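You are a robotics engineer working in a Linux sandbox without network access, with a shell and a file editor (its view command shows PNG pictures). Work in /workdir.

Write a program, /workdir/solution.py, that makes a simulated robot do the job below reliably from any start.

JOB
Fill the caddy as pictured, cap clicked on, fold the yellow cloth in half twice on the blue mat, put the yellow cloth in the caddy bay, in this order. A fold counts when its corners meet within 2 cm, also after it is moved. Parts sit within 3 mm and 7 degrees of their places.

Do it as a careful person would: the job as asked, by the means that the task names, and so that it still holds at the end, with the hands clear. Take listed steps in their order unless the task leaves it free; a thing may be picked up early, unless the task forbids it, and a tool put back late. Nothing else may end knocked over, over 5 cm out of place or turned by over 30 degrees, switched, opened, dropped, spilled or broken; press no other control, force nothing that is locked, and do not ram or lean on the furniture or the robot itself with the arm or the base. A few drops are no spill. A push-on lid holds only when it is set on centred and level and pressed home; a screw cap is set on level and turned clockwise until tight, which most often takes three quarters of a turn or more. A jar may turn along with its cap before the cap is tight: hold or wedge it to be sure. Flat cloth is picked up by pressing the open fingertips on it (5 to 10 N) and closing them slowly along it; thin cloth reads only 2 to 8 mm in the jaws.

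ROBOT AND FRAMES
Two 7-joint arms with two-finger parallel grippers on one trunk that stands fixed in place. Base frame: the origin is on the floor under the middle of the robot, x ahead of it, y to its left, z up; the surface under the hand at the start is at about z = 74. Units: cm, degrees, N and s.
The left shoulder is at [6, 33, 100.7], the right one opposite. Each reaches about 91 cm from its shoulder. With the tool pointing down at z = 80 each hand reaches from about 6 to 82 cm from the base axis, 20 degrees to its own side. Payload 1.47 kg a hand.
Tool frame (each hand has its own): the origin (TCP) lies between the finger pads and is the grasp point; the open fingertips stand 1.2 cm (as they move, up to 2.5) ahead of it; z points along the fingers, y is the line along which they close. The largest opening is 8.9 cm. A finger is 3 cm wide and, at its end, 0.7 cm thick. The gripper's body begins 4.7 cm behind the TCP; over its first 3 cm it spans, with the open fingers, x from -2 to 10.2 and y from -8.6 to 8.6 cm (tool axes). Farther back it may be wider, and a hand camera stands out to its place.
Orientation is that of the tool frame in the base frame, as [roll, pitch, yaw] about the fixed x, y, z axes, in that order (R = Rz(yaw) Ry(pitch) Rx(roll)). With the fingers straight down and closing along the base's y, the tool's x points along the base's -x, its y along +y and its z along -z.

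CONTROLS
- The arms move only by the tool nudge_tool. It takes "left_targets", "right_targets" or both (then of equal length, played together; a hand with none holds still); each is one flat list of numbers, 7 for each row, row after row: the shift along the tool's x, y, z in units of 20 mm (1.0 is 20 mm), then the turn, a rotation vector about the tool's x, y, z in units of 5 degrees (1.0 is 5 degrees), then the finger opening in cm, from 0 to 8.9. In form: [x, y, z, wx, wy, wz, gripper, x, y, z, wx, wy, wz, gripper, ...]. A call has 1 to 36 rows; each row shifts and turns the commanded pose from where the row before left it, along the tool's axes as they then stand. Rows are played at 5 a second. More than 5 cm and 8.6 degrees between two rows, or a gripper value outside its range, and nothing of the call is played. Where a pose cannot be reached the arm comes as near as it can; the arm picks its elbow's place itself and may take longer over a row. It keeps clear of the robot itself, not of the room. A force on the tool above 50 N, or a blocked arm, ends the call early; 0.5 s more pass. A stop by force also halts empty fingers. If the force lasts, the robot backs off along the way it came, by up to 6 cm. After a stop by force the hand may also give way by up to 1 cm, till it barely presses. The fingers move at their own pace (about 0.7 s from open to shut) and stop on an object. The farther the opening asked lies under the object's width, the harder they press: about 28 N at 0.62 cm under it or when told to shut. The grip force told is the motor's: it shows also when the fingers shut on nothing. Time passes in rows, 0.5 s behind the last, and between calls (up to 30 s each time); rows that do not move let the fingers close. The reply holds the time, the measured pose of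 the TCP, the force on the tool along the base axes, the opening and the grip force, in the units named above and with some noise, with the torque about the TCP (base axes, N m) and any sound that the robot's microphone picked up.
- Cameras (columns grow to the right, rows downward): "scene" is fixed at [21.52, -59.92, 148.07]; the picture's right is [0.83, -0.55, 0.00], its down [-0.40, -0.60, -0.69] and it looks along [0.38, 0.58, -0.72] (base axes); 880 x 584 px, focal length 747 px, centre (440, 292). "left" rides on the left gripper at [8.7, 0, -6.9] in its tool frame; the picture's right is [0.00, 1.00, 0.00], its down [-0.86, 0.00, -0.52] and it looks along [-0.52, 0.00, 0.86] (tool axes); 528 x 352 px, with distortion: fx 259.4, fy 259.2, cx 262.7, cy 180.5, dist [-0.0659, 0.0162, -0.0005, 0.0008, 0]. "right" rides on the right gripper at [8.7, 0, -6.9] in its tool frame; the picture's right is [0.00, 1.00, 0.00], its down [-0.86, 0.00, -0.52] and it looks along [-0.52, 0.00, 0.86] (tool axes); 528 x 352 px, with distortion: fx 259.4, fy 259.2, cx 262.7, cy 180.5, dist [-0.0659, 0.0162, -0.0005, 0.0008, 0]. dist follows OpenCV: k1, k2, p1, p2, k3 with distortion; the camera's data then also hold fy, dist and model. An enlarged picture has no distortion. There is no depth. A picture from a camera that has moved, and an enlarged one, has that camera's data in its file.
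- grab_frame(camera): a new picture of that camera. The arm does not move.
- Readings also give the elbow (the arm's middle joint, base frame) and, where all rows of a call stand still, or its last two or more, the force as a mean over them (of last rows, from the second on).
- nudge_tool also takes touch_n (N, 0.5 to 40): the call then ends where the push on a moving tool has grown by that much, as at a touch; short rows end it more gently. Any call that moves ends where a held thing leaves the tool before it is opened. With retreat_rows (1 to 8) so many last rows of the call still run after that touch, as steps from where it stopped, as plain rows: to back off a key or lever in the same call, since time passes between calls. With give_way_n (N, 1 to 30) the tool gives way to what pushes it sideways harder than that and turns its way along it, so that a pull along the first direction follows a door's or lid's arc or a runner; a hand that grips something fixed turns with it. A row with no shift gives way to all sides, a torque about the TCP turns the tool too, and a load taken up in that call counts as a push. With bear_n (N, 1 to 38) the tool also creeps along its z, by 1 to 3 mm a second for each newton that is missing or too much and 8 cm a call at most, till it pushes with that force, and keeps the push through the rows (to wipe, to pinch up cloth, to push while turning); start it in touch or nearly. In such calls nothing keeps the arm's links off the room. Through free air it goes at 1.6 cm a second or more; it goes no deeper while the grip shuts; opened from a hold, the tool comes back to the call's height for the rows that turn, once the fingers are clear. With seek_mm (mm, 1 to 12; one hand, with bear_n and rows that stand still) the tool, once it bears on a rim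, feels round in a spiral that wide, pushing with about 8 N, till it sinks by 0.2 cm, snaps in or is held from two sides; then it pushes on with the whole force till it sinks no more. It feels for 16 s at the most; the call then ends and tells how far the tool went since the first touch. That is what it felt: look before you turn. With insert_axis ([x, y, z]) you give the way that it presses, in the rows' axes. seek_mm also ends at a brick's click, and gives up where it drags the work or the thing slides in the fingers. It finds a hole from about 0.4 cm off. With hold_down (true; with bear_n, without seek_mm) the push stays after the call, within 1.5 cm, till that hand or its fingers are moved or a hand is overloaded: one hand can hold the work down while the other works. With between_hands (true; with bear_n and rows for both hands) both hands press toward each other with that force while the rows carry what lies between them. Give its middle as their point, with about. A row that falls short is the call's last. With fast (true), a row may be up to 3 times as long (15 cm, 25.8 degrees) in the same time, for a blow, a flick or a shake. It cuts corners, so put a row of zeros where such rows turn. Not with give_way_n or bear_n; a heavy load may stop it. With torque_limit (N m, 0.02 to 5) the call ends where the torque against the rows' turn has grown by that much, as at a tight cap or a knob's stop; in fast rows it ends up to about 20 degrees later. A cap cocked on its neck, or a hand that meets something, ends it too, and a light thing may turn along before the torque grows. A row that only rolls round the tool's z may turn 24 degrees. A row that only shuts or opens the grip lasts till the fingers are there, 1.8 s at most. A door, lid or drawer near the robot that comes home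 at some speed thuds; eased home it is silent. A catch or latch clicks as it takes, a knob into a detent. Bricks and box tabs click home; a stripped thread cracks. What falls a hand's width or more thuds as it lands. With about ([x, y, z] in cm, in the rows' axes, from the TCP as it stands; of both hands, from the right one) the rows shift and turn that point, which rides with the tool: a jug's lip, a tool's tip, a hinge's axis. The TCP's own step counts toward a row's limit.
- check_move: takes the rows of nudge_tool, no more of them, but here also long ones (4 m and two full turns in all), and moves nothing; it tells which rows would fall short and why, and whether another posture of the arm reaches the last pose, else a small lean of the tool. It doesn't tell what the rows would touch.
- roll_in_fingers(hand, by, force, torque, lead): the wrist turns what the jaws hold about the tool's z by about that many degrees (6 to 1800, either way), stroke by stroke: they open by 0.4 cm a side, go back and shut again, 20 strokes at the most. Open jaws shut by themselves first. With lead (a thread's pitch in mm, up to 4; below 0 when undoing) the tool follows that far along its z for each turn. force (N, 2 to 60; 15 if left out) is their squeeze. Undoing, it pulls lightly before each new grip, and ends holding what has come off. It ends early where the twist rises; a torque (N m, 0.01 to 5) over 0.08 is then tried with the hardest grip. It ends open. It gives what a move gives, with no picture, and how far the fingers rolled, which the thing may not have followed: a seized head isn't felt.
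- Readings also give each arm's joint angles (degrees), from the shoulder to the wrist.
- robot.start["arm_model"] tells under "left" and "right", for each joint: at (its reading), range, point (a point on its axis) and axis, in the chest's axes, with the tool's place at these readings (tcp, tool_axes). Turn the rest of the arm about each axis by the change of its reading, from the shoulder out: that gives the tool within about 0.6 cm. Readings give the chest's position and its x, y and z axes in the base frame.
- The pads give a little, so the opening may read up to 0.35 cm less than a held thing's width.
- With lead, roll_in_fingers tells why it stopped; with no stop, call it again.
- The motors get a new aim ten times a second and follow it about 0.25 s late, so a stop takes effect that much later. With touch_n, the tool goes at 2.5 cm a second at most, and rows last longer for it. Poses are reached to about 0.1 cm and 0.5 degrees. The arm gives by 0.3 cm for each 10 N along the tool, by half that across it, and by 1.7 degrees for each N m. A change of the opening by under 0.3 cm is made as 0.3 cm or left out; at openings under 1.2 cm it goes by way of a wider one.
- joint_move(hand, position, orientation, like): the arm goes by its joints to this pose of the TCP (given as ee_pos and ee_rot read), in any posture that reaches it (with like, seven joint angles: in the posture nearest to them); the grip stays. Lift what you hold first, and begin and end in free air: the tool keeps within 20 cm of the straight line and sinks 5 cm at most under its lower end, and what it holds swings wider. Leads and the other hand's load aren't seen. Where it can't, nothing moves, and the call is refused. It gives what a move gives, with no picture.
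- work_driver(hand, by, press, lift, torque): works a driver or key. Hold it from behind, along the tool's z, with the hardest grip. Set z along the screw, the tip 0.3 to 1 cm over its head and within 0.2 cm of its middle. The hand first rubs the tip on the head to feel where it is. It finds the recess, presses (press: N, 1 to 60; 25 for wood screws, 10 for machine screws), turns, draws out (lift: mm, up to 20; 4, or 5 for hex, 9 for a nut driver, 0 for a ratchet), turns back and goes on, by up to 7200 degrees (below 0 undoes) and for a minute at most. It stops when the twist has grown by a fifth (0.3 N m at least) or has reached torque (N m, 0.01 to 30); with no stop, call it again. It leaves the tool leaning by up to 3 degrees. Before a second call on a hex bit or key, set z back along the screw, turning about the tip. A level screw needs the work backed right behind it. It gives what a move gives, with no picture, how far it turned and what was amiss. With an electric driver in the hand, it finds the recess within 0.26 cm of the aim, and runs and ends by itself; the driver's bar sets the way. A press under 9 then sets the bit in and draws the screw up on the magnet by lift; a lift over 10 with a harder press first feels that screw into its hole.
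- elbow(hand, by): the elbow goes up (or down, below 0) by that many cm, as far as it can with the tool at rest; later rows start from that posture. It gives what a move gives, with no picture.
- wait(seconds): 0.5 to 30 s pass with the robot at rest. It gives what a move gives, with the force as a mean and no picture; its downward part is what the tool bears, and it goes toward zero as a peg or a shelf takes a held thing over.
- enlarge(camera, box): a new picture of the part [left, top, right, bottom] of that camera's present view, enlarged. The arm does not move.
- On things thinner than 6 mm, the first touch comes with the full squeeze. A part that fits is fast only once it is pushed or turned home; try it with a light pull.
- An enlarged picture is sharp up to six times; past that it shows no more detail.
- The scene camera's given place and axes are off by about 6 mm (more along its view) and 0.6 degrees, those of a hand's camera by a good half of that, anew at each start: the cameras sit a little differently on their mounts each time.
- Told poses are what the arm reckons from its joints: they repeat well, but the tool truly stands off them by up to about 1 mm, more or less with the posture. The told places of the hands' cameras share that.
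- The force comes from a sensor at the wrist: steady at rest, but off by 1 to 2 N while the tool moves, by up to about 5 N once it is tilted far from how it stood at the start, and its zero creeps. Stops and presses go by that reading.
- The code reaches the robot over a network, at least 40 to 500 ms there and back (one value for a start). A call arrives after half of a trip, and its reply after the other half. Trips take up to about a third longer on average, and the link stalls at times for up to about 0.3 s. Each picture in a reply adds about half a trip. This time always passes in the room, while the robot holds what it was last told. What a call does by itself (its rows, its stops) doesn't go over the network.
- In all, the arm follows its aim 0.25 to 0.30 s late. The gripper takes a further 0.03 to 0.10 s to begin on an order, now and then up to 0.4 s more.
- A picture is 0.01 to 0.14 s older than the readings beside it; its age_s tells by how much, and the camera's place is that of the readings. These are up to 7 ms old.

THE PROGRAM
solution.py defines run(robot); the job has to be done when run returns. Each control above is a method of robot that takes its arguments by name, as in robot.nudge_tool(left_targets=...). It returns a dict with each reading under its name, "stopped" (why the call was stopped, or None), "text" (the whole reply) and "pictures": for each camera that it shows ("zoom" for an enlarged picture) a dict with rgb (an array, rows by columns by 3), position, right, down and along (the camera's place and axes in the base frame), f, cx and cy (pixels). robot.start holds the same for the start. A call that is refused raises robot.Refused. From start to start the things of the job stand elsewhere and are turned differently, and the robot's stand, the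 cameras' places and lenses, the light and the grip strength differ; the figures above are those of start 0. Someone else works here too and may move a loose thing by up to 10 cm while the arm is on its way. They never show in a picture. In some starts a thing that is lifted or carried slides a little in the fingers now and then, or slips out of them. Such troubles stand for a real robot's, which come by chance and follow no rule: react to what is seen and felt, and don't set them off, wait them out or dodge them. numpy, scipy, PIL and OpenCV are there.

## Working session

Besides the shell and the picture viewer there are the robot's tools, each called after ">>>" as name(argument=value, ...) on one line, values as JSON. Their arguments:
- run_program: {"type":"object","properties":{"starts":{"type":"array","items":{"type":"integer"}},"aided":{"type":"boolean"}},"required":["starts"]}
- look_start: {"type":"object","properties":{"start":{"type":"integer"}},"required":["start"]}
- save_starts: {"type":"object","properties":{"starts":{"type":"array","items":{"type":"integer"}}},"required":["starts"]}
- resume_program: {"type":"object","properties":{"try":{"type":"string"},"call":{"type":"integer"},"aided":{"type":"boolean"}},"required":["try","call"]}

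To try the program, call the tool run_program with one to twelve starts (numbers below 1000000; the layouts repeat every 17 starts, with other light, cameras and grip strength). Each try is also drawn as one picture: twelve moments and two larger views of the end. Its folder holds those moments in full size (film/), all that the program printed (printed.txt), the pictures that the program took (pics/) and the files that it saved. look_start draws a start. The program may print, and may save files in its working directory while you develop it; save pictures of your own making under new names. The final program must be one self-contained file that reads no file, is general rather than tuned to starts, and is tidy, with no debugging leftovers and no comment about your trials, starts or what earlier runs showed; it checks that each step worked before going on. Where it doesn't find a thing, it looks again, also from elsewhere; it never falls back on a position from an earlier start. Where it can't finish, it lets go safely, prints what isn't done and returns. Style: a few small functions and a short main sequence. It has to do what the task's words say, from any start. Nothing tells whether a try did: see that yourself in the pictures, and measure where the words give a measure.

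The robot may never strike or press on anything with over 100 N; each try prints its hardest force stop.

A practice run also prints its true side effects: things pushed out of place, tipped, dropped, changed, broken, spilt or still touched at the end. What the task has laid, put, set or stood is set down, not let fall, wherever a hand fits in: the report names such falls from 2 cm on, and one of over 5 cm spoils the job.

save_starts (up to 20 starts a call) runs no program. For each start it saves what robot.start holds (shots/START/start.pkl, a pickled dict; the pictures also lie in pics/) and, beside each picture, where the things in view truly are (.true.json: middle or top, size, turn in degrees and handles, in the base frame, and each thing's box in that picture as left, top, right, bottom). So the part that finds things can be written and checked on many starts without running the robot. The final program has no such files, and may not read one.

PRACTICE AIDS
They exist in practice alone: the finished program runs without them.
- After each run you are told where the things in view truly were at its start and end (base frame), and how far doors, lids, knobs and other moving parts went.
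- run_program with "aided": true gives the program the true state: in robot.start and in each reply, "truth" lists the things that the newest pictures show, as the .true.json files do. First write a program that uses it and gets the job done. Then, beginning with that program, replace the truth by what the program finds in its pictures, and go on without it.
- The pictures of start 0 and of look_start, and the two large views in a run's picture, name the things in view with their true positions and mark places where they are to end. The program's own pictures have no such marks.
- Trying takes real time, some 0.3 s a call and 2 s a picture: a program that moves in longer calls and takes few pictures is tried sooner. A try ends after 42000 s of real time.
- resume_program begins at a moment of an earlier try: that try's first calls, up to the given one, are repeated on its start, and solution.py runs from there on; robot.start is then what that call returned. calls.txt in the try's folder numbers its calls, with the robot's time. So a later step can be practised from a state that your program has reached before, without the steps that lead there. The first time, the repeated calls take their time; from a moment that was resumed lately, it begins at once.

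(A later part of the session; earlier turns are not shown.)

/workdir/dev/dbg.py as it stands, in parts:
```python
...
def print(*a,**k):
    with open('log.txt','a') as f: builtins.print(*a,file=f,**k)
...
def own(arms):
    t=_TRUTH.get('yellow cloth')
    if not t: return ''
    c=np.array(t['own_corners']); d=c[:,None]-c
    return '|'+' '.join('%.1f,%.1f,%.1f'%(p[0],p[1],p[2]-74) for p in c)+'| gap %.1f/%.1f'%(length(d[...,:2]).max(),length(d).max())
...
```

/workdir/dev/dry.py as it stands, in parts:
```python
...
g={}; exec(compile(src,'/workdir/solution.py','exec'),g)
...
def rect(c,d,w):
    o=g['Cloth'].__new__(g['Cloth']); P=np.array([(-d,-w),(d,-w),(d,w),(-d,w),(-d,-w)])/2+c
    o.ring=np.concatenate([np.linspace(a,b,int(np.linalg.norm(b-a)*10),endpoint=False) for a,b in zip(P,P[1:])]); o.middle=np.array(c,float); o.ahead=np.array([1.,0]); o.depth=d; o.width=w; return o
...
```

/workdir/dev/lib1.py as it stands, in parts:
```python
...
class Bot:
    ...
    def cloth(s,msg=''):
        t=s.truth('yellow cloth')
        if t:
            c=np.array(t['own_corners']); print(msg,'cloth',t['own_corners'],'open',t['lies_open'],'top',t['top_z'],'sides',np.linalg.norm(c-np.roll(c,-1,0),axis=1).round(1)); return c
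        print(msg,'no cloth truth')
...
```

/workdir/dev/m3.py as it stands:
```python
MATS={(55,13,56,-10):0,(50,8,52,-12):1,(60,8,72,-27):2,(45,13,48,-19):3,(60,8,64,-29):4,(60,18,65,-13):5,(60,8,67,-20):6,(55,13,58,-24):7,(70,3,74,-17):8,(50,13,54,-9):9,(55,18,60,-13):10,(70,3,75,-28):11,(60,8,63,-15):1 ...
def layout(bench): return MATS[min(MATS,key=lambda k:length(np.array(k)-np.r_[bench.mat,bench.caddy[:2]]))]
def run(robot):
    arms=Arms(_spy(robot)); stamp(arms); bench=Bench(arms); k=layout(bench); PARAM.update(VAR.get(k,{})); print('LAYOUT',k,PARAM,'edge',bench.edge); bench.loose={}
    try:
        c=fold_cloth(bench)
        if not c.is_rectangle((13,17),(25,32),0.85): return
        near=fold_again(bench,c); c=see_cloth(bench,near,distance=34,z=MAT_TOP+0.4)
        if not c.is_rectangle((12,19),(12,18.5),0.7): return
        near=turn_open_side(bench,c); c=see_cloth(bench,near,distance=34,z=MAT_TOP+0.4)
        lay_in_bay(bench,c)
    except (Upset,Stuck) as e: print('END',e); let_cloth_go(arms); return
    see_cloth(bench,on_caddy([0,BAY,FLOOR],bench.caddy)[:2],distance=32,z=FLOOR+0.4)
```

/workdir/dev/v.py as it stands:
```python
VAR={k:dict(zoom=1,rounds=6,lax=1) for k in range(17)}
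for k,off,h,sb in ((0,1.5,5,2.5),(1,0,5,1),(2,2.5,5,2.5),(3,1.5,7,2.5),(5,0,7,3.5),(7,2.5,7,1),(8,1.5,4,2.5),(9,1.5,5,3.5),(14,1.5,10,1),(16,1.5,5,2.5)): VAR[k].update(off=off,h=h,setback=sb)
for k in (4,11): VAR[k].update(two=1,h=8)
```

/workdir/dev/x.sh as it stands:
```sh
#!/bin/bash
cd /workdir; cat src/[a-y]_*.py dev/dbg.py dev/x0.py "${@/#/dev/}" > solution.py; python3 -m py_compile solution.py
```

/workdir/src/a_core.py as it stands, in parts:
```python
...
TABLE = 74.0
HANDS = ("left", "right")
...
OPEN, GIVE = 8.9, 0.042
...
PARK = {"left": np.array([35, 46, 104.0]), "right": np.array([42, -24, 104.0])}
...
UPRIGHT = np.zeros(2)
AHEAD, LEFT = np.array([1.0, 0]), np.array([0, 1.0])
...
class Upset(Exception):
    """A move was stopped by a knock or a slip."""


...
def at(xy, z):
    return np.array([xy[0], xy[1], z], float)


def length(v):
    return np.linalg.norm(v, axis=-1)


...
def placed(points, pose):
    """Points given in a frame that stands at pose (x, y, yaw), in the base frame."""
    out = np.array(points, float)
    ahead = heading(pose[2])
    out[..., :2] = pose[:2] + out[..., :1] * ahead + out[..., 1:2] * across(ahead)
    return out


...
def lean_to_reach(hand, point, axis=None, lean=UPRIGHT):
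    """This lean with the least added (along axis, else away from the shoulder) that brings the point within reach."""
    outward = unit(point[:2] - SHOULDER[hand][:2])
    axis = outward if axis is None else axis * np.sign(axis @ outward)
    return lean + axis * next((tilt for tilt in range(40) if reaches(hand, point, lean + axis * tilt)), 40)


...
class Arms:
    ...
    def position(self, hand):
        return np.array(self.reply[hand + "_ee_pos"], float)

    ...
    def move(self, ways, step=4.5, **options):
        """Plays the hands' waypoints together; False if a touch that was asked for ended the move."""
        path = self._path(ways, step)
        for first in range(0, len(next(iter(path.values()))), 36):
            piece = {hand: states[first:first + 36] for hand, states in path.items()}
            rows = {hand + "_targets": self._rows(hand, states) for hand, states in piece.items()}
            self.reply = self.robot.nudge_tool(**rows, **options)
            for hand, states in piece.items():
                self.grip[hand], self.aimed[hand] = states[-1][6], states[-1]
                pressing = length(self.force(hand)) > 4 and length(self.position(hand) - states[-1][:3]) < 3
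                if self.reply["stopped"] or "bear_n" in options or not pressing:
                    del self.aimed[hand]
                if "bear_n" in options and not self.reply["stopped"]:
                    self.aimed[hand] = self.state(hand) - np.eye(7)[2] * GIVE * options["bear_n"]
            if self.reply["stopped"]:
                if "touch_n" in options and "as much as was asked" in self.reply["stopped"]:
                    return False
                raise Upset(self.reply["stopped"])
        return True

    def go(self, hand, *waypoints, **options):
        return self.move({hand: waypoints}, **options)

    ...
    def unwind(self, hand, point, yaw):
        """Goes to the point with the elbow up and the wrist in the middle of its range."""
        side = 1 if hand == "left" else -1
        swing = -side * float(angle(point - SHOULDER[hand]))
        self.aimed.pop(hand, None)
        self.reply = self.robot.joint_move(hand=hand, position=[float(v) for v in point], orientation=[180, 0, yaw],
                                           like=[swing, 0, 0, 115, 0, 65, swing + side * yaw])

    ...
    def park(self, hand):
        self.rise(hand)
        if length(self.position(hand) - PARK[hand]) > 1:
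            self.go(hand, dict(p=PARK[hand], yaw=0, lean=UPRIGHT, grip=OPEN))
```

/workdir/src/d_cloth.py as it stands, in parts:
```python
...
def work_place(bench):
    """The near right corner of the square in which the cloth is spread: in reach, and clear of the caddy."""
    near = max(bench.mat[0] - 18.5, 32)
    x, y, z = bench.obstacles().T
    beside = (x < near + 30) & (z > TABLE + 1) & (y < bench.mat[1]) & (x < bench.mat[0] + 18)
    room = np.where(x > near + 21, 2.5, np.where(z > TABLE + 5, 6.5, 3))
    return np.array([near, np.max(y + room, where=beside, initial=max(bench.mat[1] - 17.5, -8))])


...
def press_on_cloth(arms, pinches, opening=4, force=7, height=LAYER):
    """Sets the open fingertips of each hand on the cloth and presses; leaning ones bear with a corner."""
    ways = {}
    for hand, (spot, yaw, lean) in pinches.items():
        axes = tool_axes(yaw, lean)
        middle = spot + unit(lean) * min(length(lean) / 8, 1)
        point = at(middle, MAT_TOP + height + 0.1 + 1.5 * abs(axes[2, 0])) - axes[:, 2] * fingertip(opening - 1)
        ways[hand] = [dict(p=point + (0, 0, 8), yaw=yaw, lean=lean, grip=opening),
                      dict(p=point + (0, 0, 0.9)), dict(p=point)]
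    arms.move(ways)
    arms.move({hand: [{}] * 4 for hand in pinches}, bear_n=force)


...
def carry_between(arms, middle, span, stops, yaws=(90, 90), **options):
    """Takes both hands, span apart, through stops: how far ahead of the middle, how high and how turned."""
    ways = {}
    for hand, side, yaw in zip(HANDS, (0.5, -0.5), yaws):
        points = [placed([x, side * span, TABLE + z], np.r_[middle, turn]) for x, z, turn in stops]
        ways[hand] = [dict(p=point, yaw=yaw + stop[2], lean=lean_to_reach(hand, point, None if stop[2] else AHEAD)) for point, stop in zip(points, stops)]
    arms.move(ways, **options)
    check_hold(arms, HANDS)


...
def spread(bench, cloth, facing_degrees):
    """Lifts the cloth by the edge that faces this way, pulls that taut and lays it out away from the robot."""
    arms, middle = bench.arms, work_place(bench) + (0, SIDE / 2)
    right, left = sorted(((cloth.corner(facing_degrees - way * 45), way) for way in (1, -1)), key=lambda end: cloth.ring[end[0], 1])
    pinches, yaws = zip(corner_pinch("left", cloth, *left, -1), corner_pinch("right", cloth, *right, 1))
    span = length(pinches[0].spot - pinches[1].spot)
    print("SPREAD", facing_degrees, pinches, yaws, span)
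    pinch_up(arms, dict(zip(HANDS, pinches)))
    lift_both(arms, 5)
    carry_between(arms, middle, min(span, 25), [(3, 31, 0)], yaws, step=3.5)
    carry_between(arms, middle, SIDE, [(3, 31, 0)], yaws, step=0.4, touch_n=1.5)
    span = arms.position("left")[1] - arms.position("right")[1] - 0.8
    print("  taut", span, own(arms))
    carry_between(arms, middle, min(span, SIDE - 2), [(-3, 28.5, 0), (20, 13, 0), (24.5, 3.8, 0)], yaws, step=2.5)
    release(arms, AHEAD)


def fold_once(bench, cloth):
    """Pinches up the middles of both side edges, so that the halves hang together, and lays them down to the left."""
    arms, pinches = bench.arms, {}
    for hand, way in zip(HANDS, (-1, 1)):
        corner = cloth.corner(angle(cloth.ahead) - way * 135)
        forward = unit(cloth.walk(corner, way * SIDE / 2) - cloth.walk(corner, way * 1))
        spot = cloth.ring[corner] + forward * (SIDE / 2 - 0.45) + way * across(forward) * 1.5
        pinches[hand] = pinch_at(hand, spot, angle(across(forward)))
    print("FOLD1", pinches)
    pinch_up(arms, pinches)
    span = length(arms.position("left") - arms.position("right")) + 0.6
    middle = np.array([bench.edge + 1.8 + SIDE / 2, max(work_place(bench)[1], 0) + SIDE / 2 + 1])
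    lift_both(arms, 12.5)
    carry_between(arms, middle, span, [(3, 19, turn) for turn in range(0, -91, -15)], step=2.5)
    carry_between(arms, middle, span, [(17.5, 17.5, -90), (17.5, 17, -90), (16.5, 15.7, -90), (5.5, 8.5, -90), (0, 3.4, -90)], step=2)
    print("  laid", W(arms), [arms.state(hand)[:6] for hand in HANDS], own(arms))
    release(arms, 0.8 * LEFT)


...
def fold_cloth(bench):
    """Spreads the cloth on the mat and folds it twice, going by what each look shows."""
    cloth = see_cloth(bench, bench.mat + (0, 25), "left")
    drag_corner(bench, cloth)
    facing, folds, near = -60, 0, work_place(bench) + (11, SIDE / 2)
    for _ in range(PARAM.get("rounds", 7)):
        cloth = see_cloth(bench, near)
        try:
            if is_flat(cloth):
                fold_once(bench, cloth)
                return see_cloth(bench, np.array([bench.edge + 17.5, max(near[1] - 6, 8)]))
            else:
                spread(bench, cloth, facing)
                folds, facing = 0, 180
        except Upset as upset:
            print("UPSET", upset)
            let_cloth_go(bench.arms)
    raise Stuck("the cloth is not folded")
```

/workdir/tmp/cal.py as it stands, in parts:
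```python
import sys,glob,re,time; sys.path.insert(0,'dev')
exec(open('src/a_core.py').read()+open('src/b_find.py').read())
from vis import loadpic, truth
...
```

View /workdir/runs/040_start2/film.png

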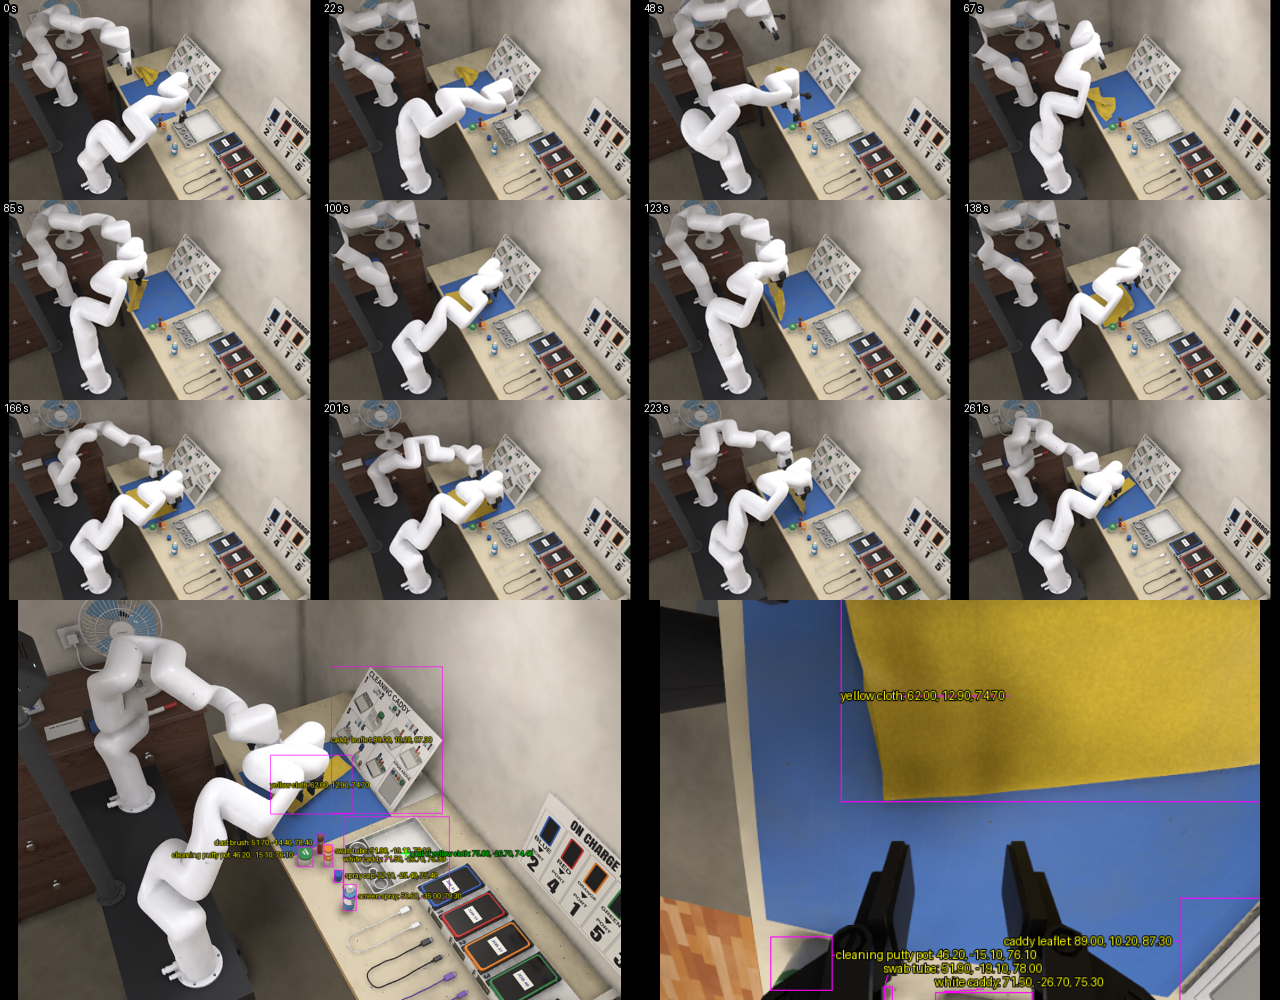

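```bash
cd /workdir && python3 - <<'E'
import re
p='src/a_core.py'; s=open(p).read()
s=s.replace('''                raise Upset(self.reply["stopped"])
        return True
''','''                raise Upset(self.reply["stopped"])
            if "out of reach" in self.reply["text"] and any(length(self.position(hand) - piece[hand][-1][:3]) > 3 for hand in piece):
                raise Upset("a hand fell short")
        return True
''')
s=s.replace('''            self.go(hand, dict(p=PARK[hand], yaw=0, lean=UPRIGHT, grip=OPEN))''','''            self.go(hand, dict(p=PARK[hand], yaw=0, lean=UPRIGHT, grip=OPEN))
            print("  park", hand, self.reply[hand + "_joint angles"], self.reply["time"])
            if abs(self.reply[hand + "_joint angles"][2]) > 15:
                self.unwind(hand, PARK[hand], 0)''')
s=s.replace('"""A move was stopped by a knock or a slip."""','"""A move was cut short by a knock, a slip or the arm\'s reach."""')
open(p,'w').write(s)
p='src/d_cloth.py'; s=open(p).read()
s=s.replace("near = max(bench.mat[0] - 18.5, 32)","near = max(bench.mat[0] - 19, 32)")
s=s.replace('''    ways = {}
    for hand, (spot, yaw, lean) in pinches.items():
''','''    ways = {}
    for hand in set(HANDS) - set(pinches):
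        arms.park(hand)
    for hand, (spot, yaw, lean) in pinches.items():
''')
s=s.replace('''        points = [placed([x, side * span, TABLE + z], np.r_[middle, turn]) for x, z, turn in stops]
        ways[hand] = [dict(p=point, yaw=yaw + stop[2], lean=lean_to_reach(hand, point, None if stop[2] else AHEAD)) for point, stop in zip(points, stops)]
''','''        ways[hand] = []
        for x, z, turn in stops:
            point = placed([x, side * span, TABLE + z], np.r_[middle, turn])
            lean = lean_to_reach(hand, point, None if turn else AHEAD)
            ways[hand].append(dict(p=point - at(lean, 0) * 0.045, yaw=yaw + turn, lean=lean))
''')
s=s.replace("key=lambda end: cloth.ring[end[0], 1])","key=lambda end: cloth.ring[end[0]] @ (0.6, 1))")
s=s.replace('''    print("FOLD1", pinches)
''','''    print("FOLD1", pinches)
    arms.park("right")
''')
s=s.replace('''    carry_between(arms, middle, span, [(17.5, 17.5, -90), (17.5, 17, -90), (16.5, 15.7, -90), (5.5, 8.5, -90), (0, 3.4, -90)], step=2)
''','''    carry_between(arms, middle, span, [(17.5, 17.5, -90), (17.5, 17, -90)], step=2)
    print("  hangs", own(arms), arms.reply["left_joint angles"], arms.reply["right_joint angles"])
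    carry_between(arms, middle, span, [(16.5, 16.2, -90), (13, 15.0, -90)], step=1.5)
    print("  brush", own(arms))
    carry_between(arms, middle, span, [(9, 12.5, -90), (4, 8, -90), (0, 3.4, -90)], step=2)
''')
s=s.replace('''                spread(bench, cloth, facing)
                folds, facing = 0, 180
''','''                spread(bench, cloth, 90 if facing == 180 and cloth.width < min(cloth.depth - 2, 25) else facing)
                folds, facing = 0, 180
''')
open(p,'w').write(s)
E
sed -i 's/rounds=6/rounds=7/' dev/v.py
cat >> dev/dry.py <<'E'
    for h in g['HANDS']: arms.park(h)
    print('  side spread'); g['spread'](b,rect(w+(14,14.75),28,22),90)
E
dev/x.sh v.py m3.py; python3 dev/dry.py 2>&1 | cut -c1-160 | head -120
```

```text
layout 0
   t 130 [-83.  22.   3.] caddy 7.0
  side spread
layout 1
   t 128 [85. 22. -2.] caddy 175.0
  side spread
layout 2
   t 117 [-0. -0. 22.] caddy 90.0
  side spread
layout 3
   t 128 [92. 22.  1.] caddy -88.0
  side spread
layout 4
   t 118 [  7.   3. -22.] caddy 97.0
  side spread
layout 5
   t 116 [87. 22. -1.] caddy -93.0
  side spread
layout 6
   t 117 [101.  22.   4.] caddy -169.0
  side spread
layout 7
   t 128 [-0.  0. 22.] caddy 90.0
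  side spread
layout 8
   t 117 [98. 22.  3.] caddy -172.0
  side spread
layout 9
   t 128 [86. 22. -2.] caddy 176.0
  side spread
layout 10
   t 128 [90. 22. -0.] caddy -90.0
  side spread
layout 11
   t 119 [90. 22. -0.] caddy -90.0
  side spread
layout 12
   t 119 [-104.   21.   -5.] caddy -14.0
  side spread
layout 13
   t 116 [95. 22.  2.] caddy -175.0
  side spread
layout 14
   t 118 [90. 22. -0.] caddy -90.0
  side spread
layout 15
   t 118 [-77.  21.   5.] caddy 13.0
  side spread
layout 16
   t 119 [-91.  22.  -0.] caddy -1.0
  side spread
```

>>> run_program(starts=[0,1,2,3,4,5,7,8,9,11,14,16], aided=true)

```text
start 0: the program ran to its end; ended at 331 s after 148 calls; force stops 0; side effects: none; picture: runs/041_start0/film.png
truly, at the start (base frame, cm): white caddy middle [55.7, -9.9, 75.4], turned 7.0 degrees; screen spray middle [49.9, -32.0, 79.3], turned -61.0 degrees; dust brush middle [41.4, -20.9, 78.4], turned -99.0 degrees; swab tube middle [66.6, -30.2, 78.0], turned 61.0 degrees; cleaning putty pot middle [38.6, -13.2, 76.1], turned -60.0 degrees; spray cap middle [43.7, -30.2, 75.4], turned -171.0 degrees; yellow cloth middle [59.8, 38.2, 75.8], its own corners [[63.3, 43.2, 74.1], [55.2, 40.1, 74.1], [53.0, 28.9, 74.2], [70.9, 39.2, 74.1]], 27% lying open; blue mat top [55.2, 13.5, 74.1], turned -90.0 degrees; caddy bay top [56.1, -13.3, 74.5], turned 7.0 degrees; white charging lead middle [47.6, -41.5, 74.2]; wide white plug middle [59.0, -38.8, 74.4], turned -90.0 degrees
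truly, at the end (base frame, cm): white caddy middle [55.4, -9.9, 75.4], turned 7.0 degrees; screen spray middle [49.9, -32.0, 79.3], turned -61.0 degrees; dust brush middle [41.4, -20.9, 78.4], turned -99.0 degrees; swab tube middle [66.6, -30.2, 78.0], turned 61.0 degrees; cleaning putty pot middle [38.6, -13.2, 76.1], turned -60.0 degrees; spray cap middle [43.7, -30.2, 75.4], turned -171.0 degrees; yellow cloth middle [52.9, -13.1, 75.8], its own corners [[47.1, -8.3, 76.0], [44.5, -8.3, 77.9], [45.3, -6.5, 77.1], [46.4, -8.8, 76.9]], 21% lying open; blue mat top [55.2, 13.5, 74.1], turned -90.0 degrees; caddy bay top [55.8, -13.4, 74.5], turned 7.0 degrees; marker pen middle [19.0, 63.6, 86.9], turned 5.0 degrees; wide white plug middle [59.0, -38.8, 74.4], turned -90.0 degrees; white charging lead middle [47.6, -41.5, 74.2]; blue cased phone middle [73.2, -40.1, 78.9], turned -90.0 degrees; slim white plug middle [59.0, -44.2, 74.4], turned -90.0 degrees; caddy leaflet middle [85.3, 2.3, 87.3], turned -90.0 degrees; desk fan middle [17.1, 84.1, 105.9], turned -10.0 degrees

start 1: the program ran to its end; ended at 355 s after 174 calls; force stops 0; side effects: none; picture: runs/041_start1/film.png
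truly, at the start (base frame, cm): white caddy middle [51.6, -12.5, 75.4], turned 175.0 degrees; screen spray middle [48.1, -31.0, 79.3], turned -137.0 degrees; dust brush middle [34.2, -30.2, 78.4], turned -90.0 degrees; swab tube middle [36.2, -22.2, 78.0], turned -93.0 degrees; cleaning putty pot middle [36.6, -15.0, 76.1], turned -91.0 degrees; spray cap middle [58.1, -30.9, 75.4], turned 18.0 degrees; yellow cloth middle [50.4, 28.5, 75.8], its own corners [[53.9, 35.2, 74.5], [46.8, 30.5, 74.1], [43.9, 16.6, 74.2], [61.3, 29.4, 74.2]], 27% lying open; blue mat top [50.2, 8.5, 74.1], turned -90.0 degrees; caddy bay top [51.8, -9.0, 74.6], turned 175.0 degrees; wide white plug middle [54.0, -43.8, 74.4], turned -90.0 degrees; white charging lead middle [42.6, -46.5, 74.2]; caddy leaflet middle [79.6, 6.6, 87.3], turned -88.0 degrees; blue cased phone middle [68.2, -45.1, 78.9], turned -90.0 degrees; slim white plug middle [54.0, -49.2, 74.4], turned -90.0 degrees
truly, at the end (base frame, cm): white caddy middle [51.0, -12.4, 75.4], turned 176.0 degrees; screen spray middle [48.1, -31.0, 79.3], turned -137.0 degrees; dust brush middle [34.2, -30.2, 78.4], turned -90.0 degrees; swab tube middle [36.2, -22.2, 78.0], turned -93.0 degrees; cleaning putty pot middle [36.6, -15.0, 76.1], turned -91.0 degrees; spray cap middle [58.1, -30.9, 75.4], turned 18.0 degrees; yellow cloth middle [48.8, -8.4, 75.3], its own corners [[41.6, -15.7, 75.6], [42.0, -14.8, 76.3], [41.5, -13.7, 76.6], [41.6, -13.8, 76.7]], 27% lying open; blue mat top [50.2, 8.5, 74.1], turned -90.0 degrees; caddy bay top [51.3, -8.9, 74.6], turned 176.0 degrees; caddy leaflet middle [79.6, 6.6, 87.3], turned -88.0 degrees; desk fan middle [12.1, 79.1, 105.9], turned -10.0 degrees; wide white plug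 middle [54.0, -43.8, 74.4], turned -90.0 degrees; white charging lead middle [42.6, -46.5, 74.2]

start 2: the program ran to its end; ended at 407 s after 166 calls; force stops 0; side effects: none; picture: runs/041_start2/film.png
truly, at the start (base frame, cm): white caddy middle [71.5, -26.7, 75.3], turned 90.0 degrees; screen spray middle [50.6, -35.0, 79.3], turned 127.0 degrees; dust brush middle [51.7, -14.4, 78.4], turned -119.0 degrees; swab tube middle [51.9, -19.1, 78.0], turned 110.0 degrees; cleaning putty pot middle [46.2, -15.1, 76.1], turned -90.0 degrees; spray cap middle [52.1, -25.4, 75.4], turned -150.0 degrees; yellow cloth middle [62.4, 31.7, 75.7], its own corners [[65.4, 38.8, 74.5], [58.8, 32.9, 74.1], [58.2, 20.0, 74.2], [72.8, 32.6, 74.1]], 25% lying open; blue mat top [60.2, 8.5, 74.1], turned -90.0 degrees; caddy bay top [75.0, -26.7, 74.4], turned 90.0 degrees; wide white plug middle [64.0, -43.8, 74.4], turned -90.0 degrees; white charging lead middle [52.6, -46.5, 74.2]; slim white plug middle [64.0, -49.2, 74.4], turned -90.0 degrees; blue cased phone middle [78.2, -45.1, 78.9], turned -90.0 degrees; wide black plug middle [64.0, -54.8, 74.4], turned -90.0 degrees; black charging lead middle [52.6, -57.5, 74.2]; red cased phone middle [78.2, -55.5, 78.9], turned -90.0 degrees
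truly, at the end (base frame, cm): white caddy middle [71.5, -27.3, 75.3], turned 90.0 degrees; screen spray middle [50.6, -35.0, 79.3], turned 127.0 degrees; dust brush middle [51.7, -14.4, 78.4], turned -119.0 degrees; swab tube middle [51.9, -19.1, 78.0], turned 110.0 degrees; cleaning putty pot middle [46.2, -15.1, 76.1], turned -90.0 degrees; spray cap middle [52.1, -25.4, 75.4], turned -150.0 degrees; yellow cloth middle [73.7, -29.6, 75.6], its own corners [[67.1, -36.5, 76.1], [68.6, -36.8, 77.0], [68.1, -35.6, 75.8], [69.0, -36.3, 76.3]], 21% lying open; blue mat top [60.2, 8.5, 74.1], turned -90.0 degrees; caddy bay top [75.0, -27.4, 74.4], turned 90.0 degrees; marker pen middle [24.0, 58.6, 86.9], turned 5.0 degrees; blue cased phone middle [78.2, -45.1, 78.9], turned -90.0 degrees; wide white plug middle [64.0, -43.8, 74.4], turned -90.0 degrees; slim white plug middle [64.0, -49.2, 74.4], turned -90.0 degrees; desk fan speed dial middle [20.8, 72.2, 90.7], turned to 0.0 degrees (shut 0.0, open 120.0); desk fan vanes middle [21.3, 75.0, 112.5], turned to 0.0 degrees (shut 0.0, open 180.0); red cased phone middle [78.2, -55.5, 78.9], turned -90.0 degrees
truly, parts that move: desk fan speed dial turns from 0 (shut) to 120 (open) degrees: 0 at the start, 0 to 0 on the way, 0 at the end; desk fan vanes turns from 0 (shut) to 180 (open) degrees: 0 at the start, 0 to 0 on the way, 0 at the end

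start 3: the program ran to its end; ended at 205 s after 88 calls; force stops 0; side effects: none; picture: runs/041_start3/film.png
truly, at the start (base frame, cm): white caddy middle [47.9, -19.4, 75.3], turned -88.0 degrees; screen spray middle [35.5, -35.0, 79.3], turned -30.0 degrees; dust brush middle [31.2, -22.0, 78.4], turned -90.0 degrees; swab tube middle [29.4, -14.8, 78.0], turned -55.0 degrees; cleaning putty pot middle [28.9, -27.8, 76.1], turned -117.0 degrees; spray cap middle [43.3, -35.9, 75.4], turned 68.0 degrees; yellow cloth middle [48.3, 37.9, 75.4], its own corners [[53.7, 42.8, 74.1], [44.8, 40.5, 74.1], [37.4, 30.2, 74.2], [58.9, 34.9, 74.1]], 29% lying open; blue mat top [45.2, 13.5, 74.1], turned -90.0 degrees; caddy bay top [44.4, -19.5, 74.4], turned -88.0 degrees; wide white plug middle [49.0, -38.8, 74.4], turned -90.0 degrees; white charging lead middle [37.6, -41.5, 74.2]; blue cased phone middle [63.2, -40.1, 78.9], turned -90.0 degrees; slim white plug middle [49.0, -44.2, 74.4], turned -90.0 degrees; caddy leaflet middle [74.9, 12.5, 87.3], turned -91.0 degrees; wide black plug middle [49.0, -49.8, 74.4], turned -90.0 degrees; black charging lead middle [37.6, -52.5, 74.2]
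truly, at the end (base frame, cm): white caddy middle [47.9, -19.4, 75.3], turned -88.0 degrees; screen spray middle [35.5, -35.0, 79.3], turned -30.0 degrees; dust brush middle [31.2, -22.0, 78.4], turned -90.0 degrees; swab tube middle [29.4, -14.8, 78.0], turned -55.0 degrees; cleaning putty pot middle [28.9, -27.8, 76.1], turned -117.0 degrees; spray cap middle [43.3, -35.9, 75.4], turned 68.0 degrees; yellow cloth middle [37.0, 9.6, 74.2], its own corners [[51.9, 2.5, 74.5], [22.9, 2.7, 73.2], [22.8, 3.1, 72.4], [51.7, 2.8, 74.2]], 49% lying open; blue mat top [45.2, 13.5, 74.1], turned -90.0 degrees

start 4: the program ran to its end; ended at 323 s after 139 calls; force stops 0; side effects: none; picture: runs/041_start4/film.png
truly, at the start (base frame, cm): white caddy middle [64.4, -28.7, 75.3], turned 97.0 degrees; screen spray middle [45.0, -40.2, 79.3], turned -88.0 degrees; dust brush middle [42.9, -20.1, 78.4], turned -89.0 degrees; swab tube middle [44.6, -28.2, 78.0], turned 89.0 degrees; cleaning putty pot middle [62.3, -13.5, 76.2], turned 93.0 degrees; spray cap middle [45.1, -33.6, 75.4], turned -102.0 degrees; yellow cloth middle [60.0, 38.2, 75.6], its own corners [[63.1, 44.7, 74.1], [56.6, 39.7, 74.1], [56.0, 26.6, 74.2], [71.2, 41.2, 74.1]], 27% lying open; blue mat top [60.2, 8.5, 74.1], turned -90.0 degrees; caddy bay top [67.9, -28.3, 74.4], turned 97.0 degrees; white charging lead middle [52.6, -46.5, 74.2]
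truly, at the end (base frame, cm): white caddy middle [64.4, -28.2, 75.3], turned 97.0 degrees; screen spray middle [45.0, -40.2, 79.3], turned -88.0 degrees; dust brush middle [42.9, -20.1, 78.4], turned -89.0 degrees; swab tube middle [44.6, -28.2, 78.0], turned 89.0 degrees; cleaning putty pot middle [62.3, -13.5, 76.2], turned 93.0 degrees; spray cap middle [45.1, -33.6, 75.4], turned -102.0 degrees; yellow cloth middle [67.4, -26.1, 74.8], its own corners [[60.6, -19.2, 74.8], [59.2, -20.5, 74.8], [59.6, -20.6, 75.0], [60.9, -19.2, 74.5]], 27% lying open; blue mat top [60.2, 8.5, 74.1], turned -90.0 degrees; caddy bay top [67.8, -27.8, 74.4], turned 97.0 degrees; marker pen middle [24.0, 58.6, 86.9], turned 5.0 degrees; wide white plug middle [64.0, -43.8, 74.4], turned -90.0 degrees; blue cased phone middle [78.2, -45.1, 78.9], turned -90.0 degrees; slim white plug middle [64.0, -49.2, 74.4], turned -90.0 degrees; white charging lead middle [52.6, -46.5, 74.2]; desk fan speed dial middle [20.8, 72.2, 90.7], turned to 0.0 degrees (shut 0.0, open 120.0); desk fan vanes middle [21.3, 75.0, 112.5], turned to 0.0 degrees (shut 0.0, open 180.0)
truly, parts that move: desk fan speed dial turns from 0 (shut) to 120 (open) degrees: 0 at the start, 0 to 0 on the way, 0 at the end; desk fan vanes turns from 0 (shut) to 180 (open) degrees: 0 at the start, 0 to 0 on the way, 0 at the end

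start 5: the program ran to its end; ended at 127 s after 59 calls; force stops 1, the hardest at 61 N; side effects: none; picture: runs/041_start5/film.png
truly, at the start (base frame, cm): white caddy middle [64.8, -13.2, 75.3], turned -93.0 degrees; screen spray middle [43.5, -29.3, 79.3], turned 145.0 degrees; dust brush middle [46.2, -22.3, 78.4], turned -58.0 degrees; swab tube middle [50.5, -27.7, 78.0], turned -115.0 degrees; cleaning putty pot middle [44.9, -10.1, 76.1], turned -86.0 degrees; spray cap middle [44.2, -16.3, 75.4], turned 38.0 degrees; yellow cloth middle [63.6, 51.4, 75.7], its own corners [[68.3, 56.6, 74.4], [60.3, 53.8, 74.1], [55.4, 42.1, 74.6], [74.6, 50.2, 74.1]], 27% lying open; blue mat top [60.2, 18.5, 74.1], turned -90.0 degrees; caddy bay top [61.3, -13.0, 74.4], turned -93.0 degrees; white charging lead middle [52.6, -36.5, 74.2]
truly, at the end (base frame, cm): white caddy middle [64.8, -13.2, 75.3], turned -93.0 degrees; screen spray middle [43.5, -29.3, 79.3], turned 145.0 degrees; dust brush middle [46.2, -22.3, 78.4], turned -58.0 degrees; swab tube middle [50.5, -27.7, 78.0], turned -115.0 degrees; cleaning putty pot middle [44.9, -10.1, 76.1], turned -86.0 degrees; spray cap middle [44.2, -16.3, 75.4], turned 38.0 degrees; yellow cloth middle [60.5, 13.6, 75.3], its own corners [[43.5, 19.7, 74.2], [57.0, 5.7, 74.3], [73.2, 13.2, 74.2], [63.9, 22.0, 75.0]], 44% lying open; blue mat top [60.2, 18.5, 74.1], turned -90.0 degrees; caddy bay top [61.3, -13.0, 74.4], turned -93.0 degrees; marker pen middle [24.0, 68.6, 86.9], turned 5.0 degrees; caddy leaflet middle [89.8, 16.5, 87.3], turned -90.0 degrees

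start 7: the program ran to its end; ended at 283 s after 135 calls; force stops 0; side effects: none; picture: runs/041_start7/film.png
truly, at the start (base frame, cm): white caddy middle [57.5, -23.6, 75.3], turned 90.0 degrees; screen spray middle [67.4, -9.0, 79.3], turned 37.0 degrees; dust brush middle [39.4, -22.4, 78.4], turned -72.0 degrees; swab tube middle [38.8, -27.5, 78.0], turned -95.0 degrees; cleaning putty pot middle [38.6, -12.6, 76.1], turned -159.0 degrees; spray cap middle [40.1, -34.3, 75.4], turned -26.0 degrees; yellow cloth middle [59.1, 39.0, 75.7], its own corners [[60.0, 46.1, 74.2], [54.9, 39.1, 74.1], [58.1, 26.1, 74.2], [68.3, 43.5, 74.1]], 26% lying open; blue mat top [55.2, 13.5, 74.1], turned -90.0 degrees; caddy bay top [61.0, -23.6, 74.4], turned 90.0 degrees; white charging lead middle [47.6, -41.5, 74.2]; wide white plug middle [59.0, -38.8, 74.4], turned -90.0 degrees; slim white plug middle [59.0, -44.2, 74.4], turned -90.0 degrees
truly, at the end (base frame, cm): white caddy middle [57.6, -24.1, 75.3], turned 90.0 degrees; screen spray middle [67.4, -9.0, 79.3], turned 37.0 degrees; dust brush middle [39.4, -22.4, 78.4], turned -72.0 degrees; swab tube middle [38.8, -27.5, 78.0], turned -95.0 degrees; cleaning putty pot middle [38.6, -12.6, 76.1], turned -159.0 degrees; spray cap middle [40.1, -34.3, 75.4], turned -26.0 degrees; yellow cloth middle [61.2, -26.9, 75.3], its own corners [[54.5, -33.1, 76.0], [53.7, -33.4, 76.1], [53.9, -33.5, 76.2], [54.7, -32.2, 75.3]], 25% lying open; blue mat top [55.2, 13.5, 74.1], turned -90.0 degrees; caddy bay top [61.1, -24.1, 74.4], turned 90.0 degrees; wide white plug middle [59.0, -38.8, 74.4], turned -90.0 degrees; blue cased phone middle [73.2, -40.1, 78.9], turned -90.0 degrees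; white charging lead middle [47.6, -41.5, 74.2]; slim white plug middle [59.0, -44.2, 74.4], turned -90.0 degrees; wide black plug middle [59.0, -49.8, 74.4], turned -90.0 degrees; red cased phone middle [73.2, -50.5, 78.9], turned -90.0 degrees; black charging lead middle [47.6, -52.5, 74.2]

start 8: the program ran to its end; ended at 368 s after 161 calls; force stops 0; side effects: none; picture: runs/041_start8/film.png
truly, at the start (base frame, cm): white caddy middle [74.5, -17.4, 75.4], turned -172.0 degrees; screen spray middle [60.0, -42.5, 79.3], turned 134.0 degrees; dust brush middle [56.6, -29.3, 78.4], turned -128.0 degrees; swab tube middle [53.4, -40.6, 78.0], turned -23.0 degrees; cleaning putty pot middle [58.9, -19.3, 76.1], turned -179.0 degrees; spray cap middle [83.0, -37.7, 75.4], turned 76.0 degrees; yellow cloth middle [74.4, 23.8, 75.7], its own corners [[79.6, 29.6, 74.7], [70.9, 26.5, 74.1], [64.3, 13.8, 74.2], [85.1, 21.1, 74.2]], 29% lying open; blue mat top [70.2, 3.5, 74.1], turned -90.0 degrees; caddy bay top [74.0, -13.9, 74.6], turned -172.0 degrees; white charging lead middle [62.6, -51.5, 74.2]; wide white plug middle [74.0, -48.8, 74.4], turned -90.0 degrees
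truly, at the end (base frame, cm): white caddy middle [73.9, -17.5, 75.4], turned -172.0 degrees; screen spray middle [60.0, -42.5, 79.3], turned 134.0 degrees; dust brush middle [56.6, -29.3, 78.4], turned -128.0 degrees; swab tube middle [53.4, -40.6, 78.0], turned -23.0 degrees; cleaning putty pot middle [58.9, -19.3, 76.1], turned -179.0 degrees; spray cap middle [83.0, -37.7, 75.4], turned 76.0 degrees; yellow cloth middle [73.5, -15.2, 75.5], its own corners [[67.6, -21.5, 74.6], [67.0, -21.3, 75.5], [67.2, -22.3, 75.0], [67.0, -21.2, 74.6]], 23% lying open; blue mat top [70.2, 3.5, 74.1], turned -90.0 degrees; caddy bay top [73.3, -14.0, 74.6], turned -172.0 degrees; caddy leaflet middle [99.9, 1.4, 87.3], turned -90.0 degrees; wide white plug middle [74.0, -48.8, 74.4], turned -90.0 degrees; white charging lead middle [62.6, -51.5, 74.2]; blue cased phone middle [88.2, -50.1, 78.9], turned -90.0 degrees

start 9: the program ran to its end; ended at 281 s after 118 calls; force stops 1, the hardest at 54 N; side effects: none; picture: runs/041_start9/film.png
truly, at the start (base frame, cm): white caddy middle [53.7, -9.4, 75.4], turned 176.0 degrees; screen spray middle [39.8, -29.0, 79.3], turned 63.0 degrees; dust brush middle [37.0, -15.8, 78.4], turned -107.0 degrees; swab tube middle [35.9, -22.1, 78.0], turned -57.0 degrees; cleaning putty pot middle [35.2, -10.5, 76.1], turned -87.0 degrees; spray cap middle [55.8, -30.6, 75.4], turned 45.0 degrees; yellow cloth middle [47.3, 41.6, 75.9], its own corners [[52.0, 47.0, 74.1], [44.3, 44.3, 74.1], [40.1, 30.7, 75.1], [58.0, 41.9, 74.1]], 25% lying open; blue mat top [50.2, 13.5, 74.1], turned -90.0 degrees; caddy bay top [53.9, -5.9, 74.6], turned 176.0 degrees; wide white plug middle [54.0, -38.8, 74.4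], turned -90.0 degrees; white charging lead middle [42.6, -41.5, 74.2]; caddy leaflet middle [78.8, 11.8, 87.3], turned -90.0 degrees; blue cased phone middle [68.2, -40.1, 78.9], turned -90.0 degrees; slim white plug middle [54.0, -44.2, 74.4], turned -90.0 degrees
truly, at the end (base frame, cm): white caddy middle [53.9, -9.7, 75.4], turned 177.0 degrees; screen spray middle [39.8, -29.0, 79.3], turned 63.0 degrees; dust brush middle [37.0, -15.8, 78.4], turned -107.0 degrees; swab tube middle [35.9, -22.1, 78.0], turned -57.0 degrees; cleaning putty pot middle [35.2, -10.5, 76.1], turned -87.0 degrees; spray cap middle [55.8, -30.6, 75.4], turned 45.0 degrees; yellow cloth middle [54.2, 20.2, 75.0], its own corners [[57.8, 39.0, 74.1], [42.7, 18.8, 75.1], [56.1, 8.5, 75.2], [54.9, 22.9, 74.2]], 35% lying open; blue mat top [50.2, 13.5, 74.1], turned -90.0 degrees; caddy bay top [54.1, -6.2, 74.6], turned 177.0 degrees; caddy leaflet middle [78.8, 11.8, 87.3], turned -90.0 degrees
truly, parts that move: desk fan speed dial turns from 0 (shut) to 120 (open) degrees: 0 at the start, 0 to 0 on the way, 0 at the end; desk fan vanes turns from 0 (shut) to 180 (open) degrees: 0 at the start, 0 to 0 on the way, 0 at the end

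start 11: the program ran to its end; ended at 444 s after 178 calls; force stops 0; side effects: none; picture: runs/041_start11/film.png
truly, at the start (base frame, cm): white caddy middle [74.7, -28.3, 75.3], turned -90.0 degrees; screen spray middle [62.8, -43.4, 79.3], turned -25.0 degrees; dust brush middle [56.2, -32.0, 78.4], turned -90.0 degrees; swab tube middle [53.4, -27.6, 78.0], turned 25.0 degrees; cleaning putty pot middle [55.0, -21.2, 76.1], turned -150.0 degrees; spray cap middle [55.0, -37.2, 75.4], turned -67.0 degrees; yellow cloth middle [73.0, 25.7, 75.7], its own corners [[73.8, 33.2, 74.1], [68.7, 26.3, 74.1], [68.9, 14.8, 74.2], [82.0, 29.2, 74.1]], 26% lying open; blue mat top [70.2, 3.5, 74.1], turned -90.0 degrees; caddy bay top [71.2, -28.3, 74.4], turned -90.0 degrees; white charging lead middle [62.6, -51.5, 74.2]; wide white plug middle [74.0, -48.8, 74.4], turned -90.0 degrees; marker pen middle [34.0, 53.6, 86.9], turned 5.0 degrees; slim white plug middle [74.0, -54.2, 74.4], turned -90.0 degrees
truly, at the end (base frame, cm): white caddy middle [74.1, -28.3, 75.3], turned -90.0 degrees; screen spray middle [62.8, -43.4, 79.3], turned -25.0 degrees; dust brush middle [56.2, -32.0, 78.4], turned -90.0 degrees; swab tube middle [53.4, -27.6, 78.0], turned 25.0 degrees; cleaning putty pot middle [55.0, -21.2, 76.1], turned -150.0 degrees; spray cap middle [55.0, -37.2, 75.4], turned -67.0 degrees; yellow cloth middle [70.4, -28.2, 74.9], its own corners [[63.2, -34.3, 74.7], [63.5, -36.3, 74.8], [61.2, -31.1, 74.7], [63.2, -34.3, 74.5]], 28% lying open; blue mat top [70.2, 3.5, 74.1], turned -90.0 degrees; caddy bay top [70.6, -28.3, 74.4], turned -90.0 degrees; marker pen middle [34.0, 53.6, 86.9], turned 5.0 degrees; ink pad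 middle [15.0, 58.6, 86.8], turned 0.0 degrees; desk fan middle [32.1, 74.1, 105.9], turned -10.0 degrees; wide white plug middle [74.0, -48.8, 74.4], turned -90.0 degrees; white charging lead middle [62.6, -51.5, 74.2]; slim white plug middle [74.0, -54.2, 74.4], turned -90.0 degrees; blue cased phone middle [88.2, -50.1, 78.9], turned -90.0 degrees

start 14: the program ran to its end; ended at 294 s after 137 calls; force stops 0; side effects: none; picture: runs/041_start14/film.png
truly, at the start (base frame, cm): white caddy middle [74.7, -18.3, 75.3], turned -90.0 degrees; screen spray middle [72.1, -32.1, 79.3], turned -104.0 degrees; dust brush middle [54.4, -22.4, 78.4], turned -67.0 degrees; swab tube middle [55.6, -17.7, 78.0], turned -111.0 degrees; cleaning putty pot middle [55.2, -10.3, 76.1], turned -42.0 degrees; spray cap middle [57.3, -30.6, 75.4], turned -116.0 degrees; yellow cloth middle [66.6, 41.5, 75.8], its own corners [[69.8, 47.5, 74.5], [62.2, 43.2, 74.1], [60.1, 30.7, 76.1], [78.1, 41.8, 74.2]], 27% lying open; blue mat top [70.2, 13.5, 74.1], turned -90.0 degrees; caddy bay top [71.2, -18.3, 74.4], turned -90.0 degrees
truly, at the end (base frame, cm): white caddy middle [74.1, -18.3, 75.3], turned -90.0 degrees; screen spray middle [72.1, -32.1, 79.3], turned -104.0 degrees; dust brush middle [54.4, -22.4, 78.4], turned -67.0 degrees; swab tube middle [55.6, -17.7, 78.0], turned -112.0 degrees; cleaning putty pot middle [55.2, -10.3, 76.1], turned -42.0 degrees; spray cap middle [57.3, -30.6, 75.4], turned -116.0 degrees; yellow cloth middle [70.7, -18.0, 74.9], its own corners [[62.8, -23.6, 74.7], [64.4, -26.1, 74.7], [64.2, -24.9, 75.4], [62.8, -23.2, 74.5]], 28% lying open; blue mat top [70.2, 13.5, 74.1], turned -90.0 degrees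; caddy bay top [70.6, -18.3, 74.4], turned -90.0 degrees; wide white plug middle [74.0, -38.8, 74.4], turned -90.0 degrees; white charging lead middle [62.6, -41.5, 74.2]; slim white plug middle [74.0, -44.2, 74.4], turned -90.0 degrees; desk fan vanes middle [31.3, 80.0, 112.5], turned to 0.0 degrees (shut 0.0, open 180.0); blue cased phone middle [88.2, -40.1, 78.9], turned -90.0 degrees; desk fan middle [32.1, 84.1, 105.9], turned -10.0 degrees; wide black plug middle [74.0, -49.8, 74.4], turned -90.0 degrees
truly, parts that move: desk fan speed dial turns from 0 (shut) to 120 (open) degrees: 0 at the start, 0 to 0 on the way, 0 at the end; desk fan vanes turns from 0 (shut) to 180 (open) degrees: 0 at the start, 0 to 0 on the way, 0 at the end

start 16: the program ran to its end; ended at 301 s after 139 calls; force stops 0; side effects: none; picture: runs/041_start16/film.png
truly, at the start (base frame, cm): white caddy middle [67.2, -6.1, 75.4], turned -1.0 degrees; screen spray middle [49.5, -29.3, 79.3], turned -112.0 degrees; dust brush middle [43.5, -14.9, 78.4], turned -113.0 degrees; swab tube middle [49.6, -15.7, 78.0], turned 63.0 degrees; cleaning putty pot middle [47.7, -4.4, 76.1], turned -67.0 degrees; spray cap middle [64.8, -27.1, 75.4], turned 135.0 degrees; yellow cloth middle [61.5, 50.0, 75.7], its own corners [[63.6, 56.7, 74.1], [58.1, 50.5, 74.1], [56.8, 38.8, 74.3], [72.3, 53.2, 74.1]], 26% lying open; blue mat top [60.2, 18.5, 74.1], turned -90.0 degrees; caddy bay top [67.1, -9.6, 74.5], turned -1.0 degrees; white charging lead middle [52.6, -36.5, 74.2]; caddy leaflet middle [89.8, 16.5, 87.3], turned -90.0 degrees; wide white plug middle [64.0, -33.8, 74.4], turned -90.0 degrees; slim white plug middle [64.0, -39.2, 74.4], turned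 -90.0 degrees; black charging lead middle [52.6, -47.5, 74.2]
truly, at the end (base frame, cm): white caddy middle [66.6, -6.1, 75.4], turned -1.0 degrees; screen spray middle [49.5, -29.3, 79.3], turned -112.0 degrees; dust brush middle [43.5, -14.9, 78.4], turned -113.0 degrees; swab tube middle [49.6, -15.7, 78.0], turned 63.0 degrees; cleaning putty pot middle [47.7, -4.4, 76.1], turned -67.0 degrees; spray cap middle [64.8, -27.1, 75.4], turned 135.0 degrees; yellow cloth middle [63.4, -9.7, 75.6], its own corners [[57.0, -5.8, 77.6], [56.6, -1.3, 77.3], [56.3, -1.7, 77.4], [58.0, -5.6, 76.9]], 26% lying open; blue mat top [60.2, 18.5, 74.1], turned -90.0 degrees; caddy bay top [66.5, -9.6, 74.5], turned -1.0 degrees; marker pen middle [24.0, 68.6, 86.9], turned 5.0 degrees; wide white plug middle [64.0, -33.8, 74.4], turned -90.0 degrees; blue cased phone middle [78.2, -35.1, 78.9], turned -90.0 degrees; white charging lead middle [52.6, -36.5, 74.2]; slim white plug middle [64.0, -39.2, 74.4], turned -90.0 degrees; caddy leaflet middle [89.8, 16.5, 87.3], turned -90.0 degrees; desk fan speed dial middle [20.9, 82.2, 90.7], turned to 0.0 degrees (shut 0.0, open 120.0)
truly, parts that move: desk fan speed dial turns from 0 (shut) to 120 (open) degrees: 0 at the start, 0 to 0 on the way, 0 at the end
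```

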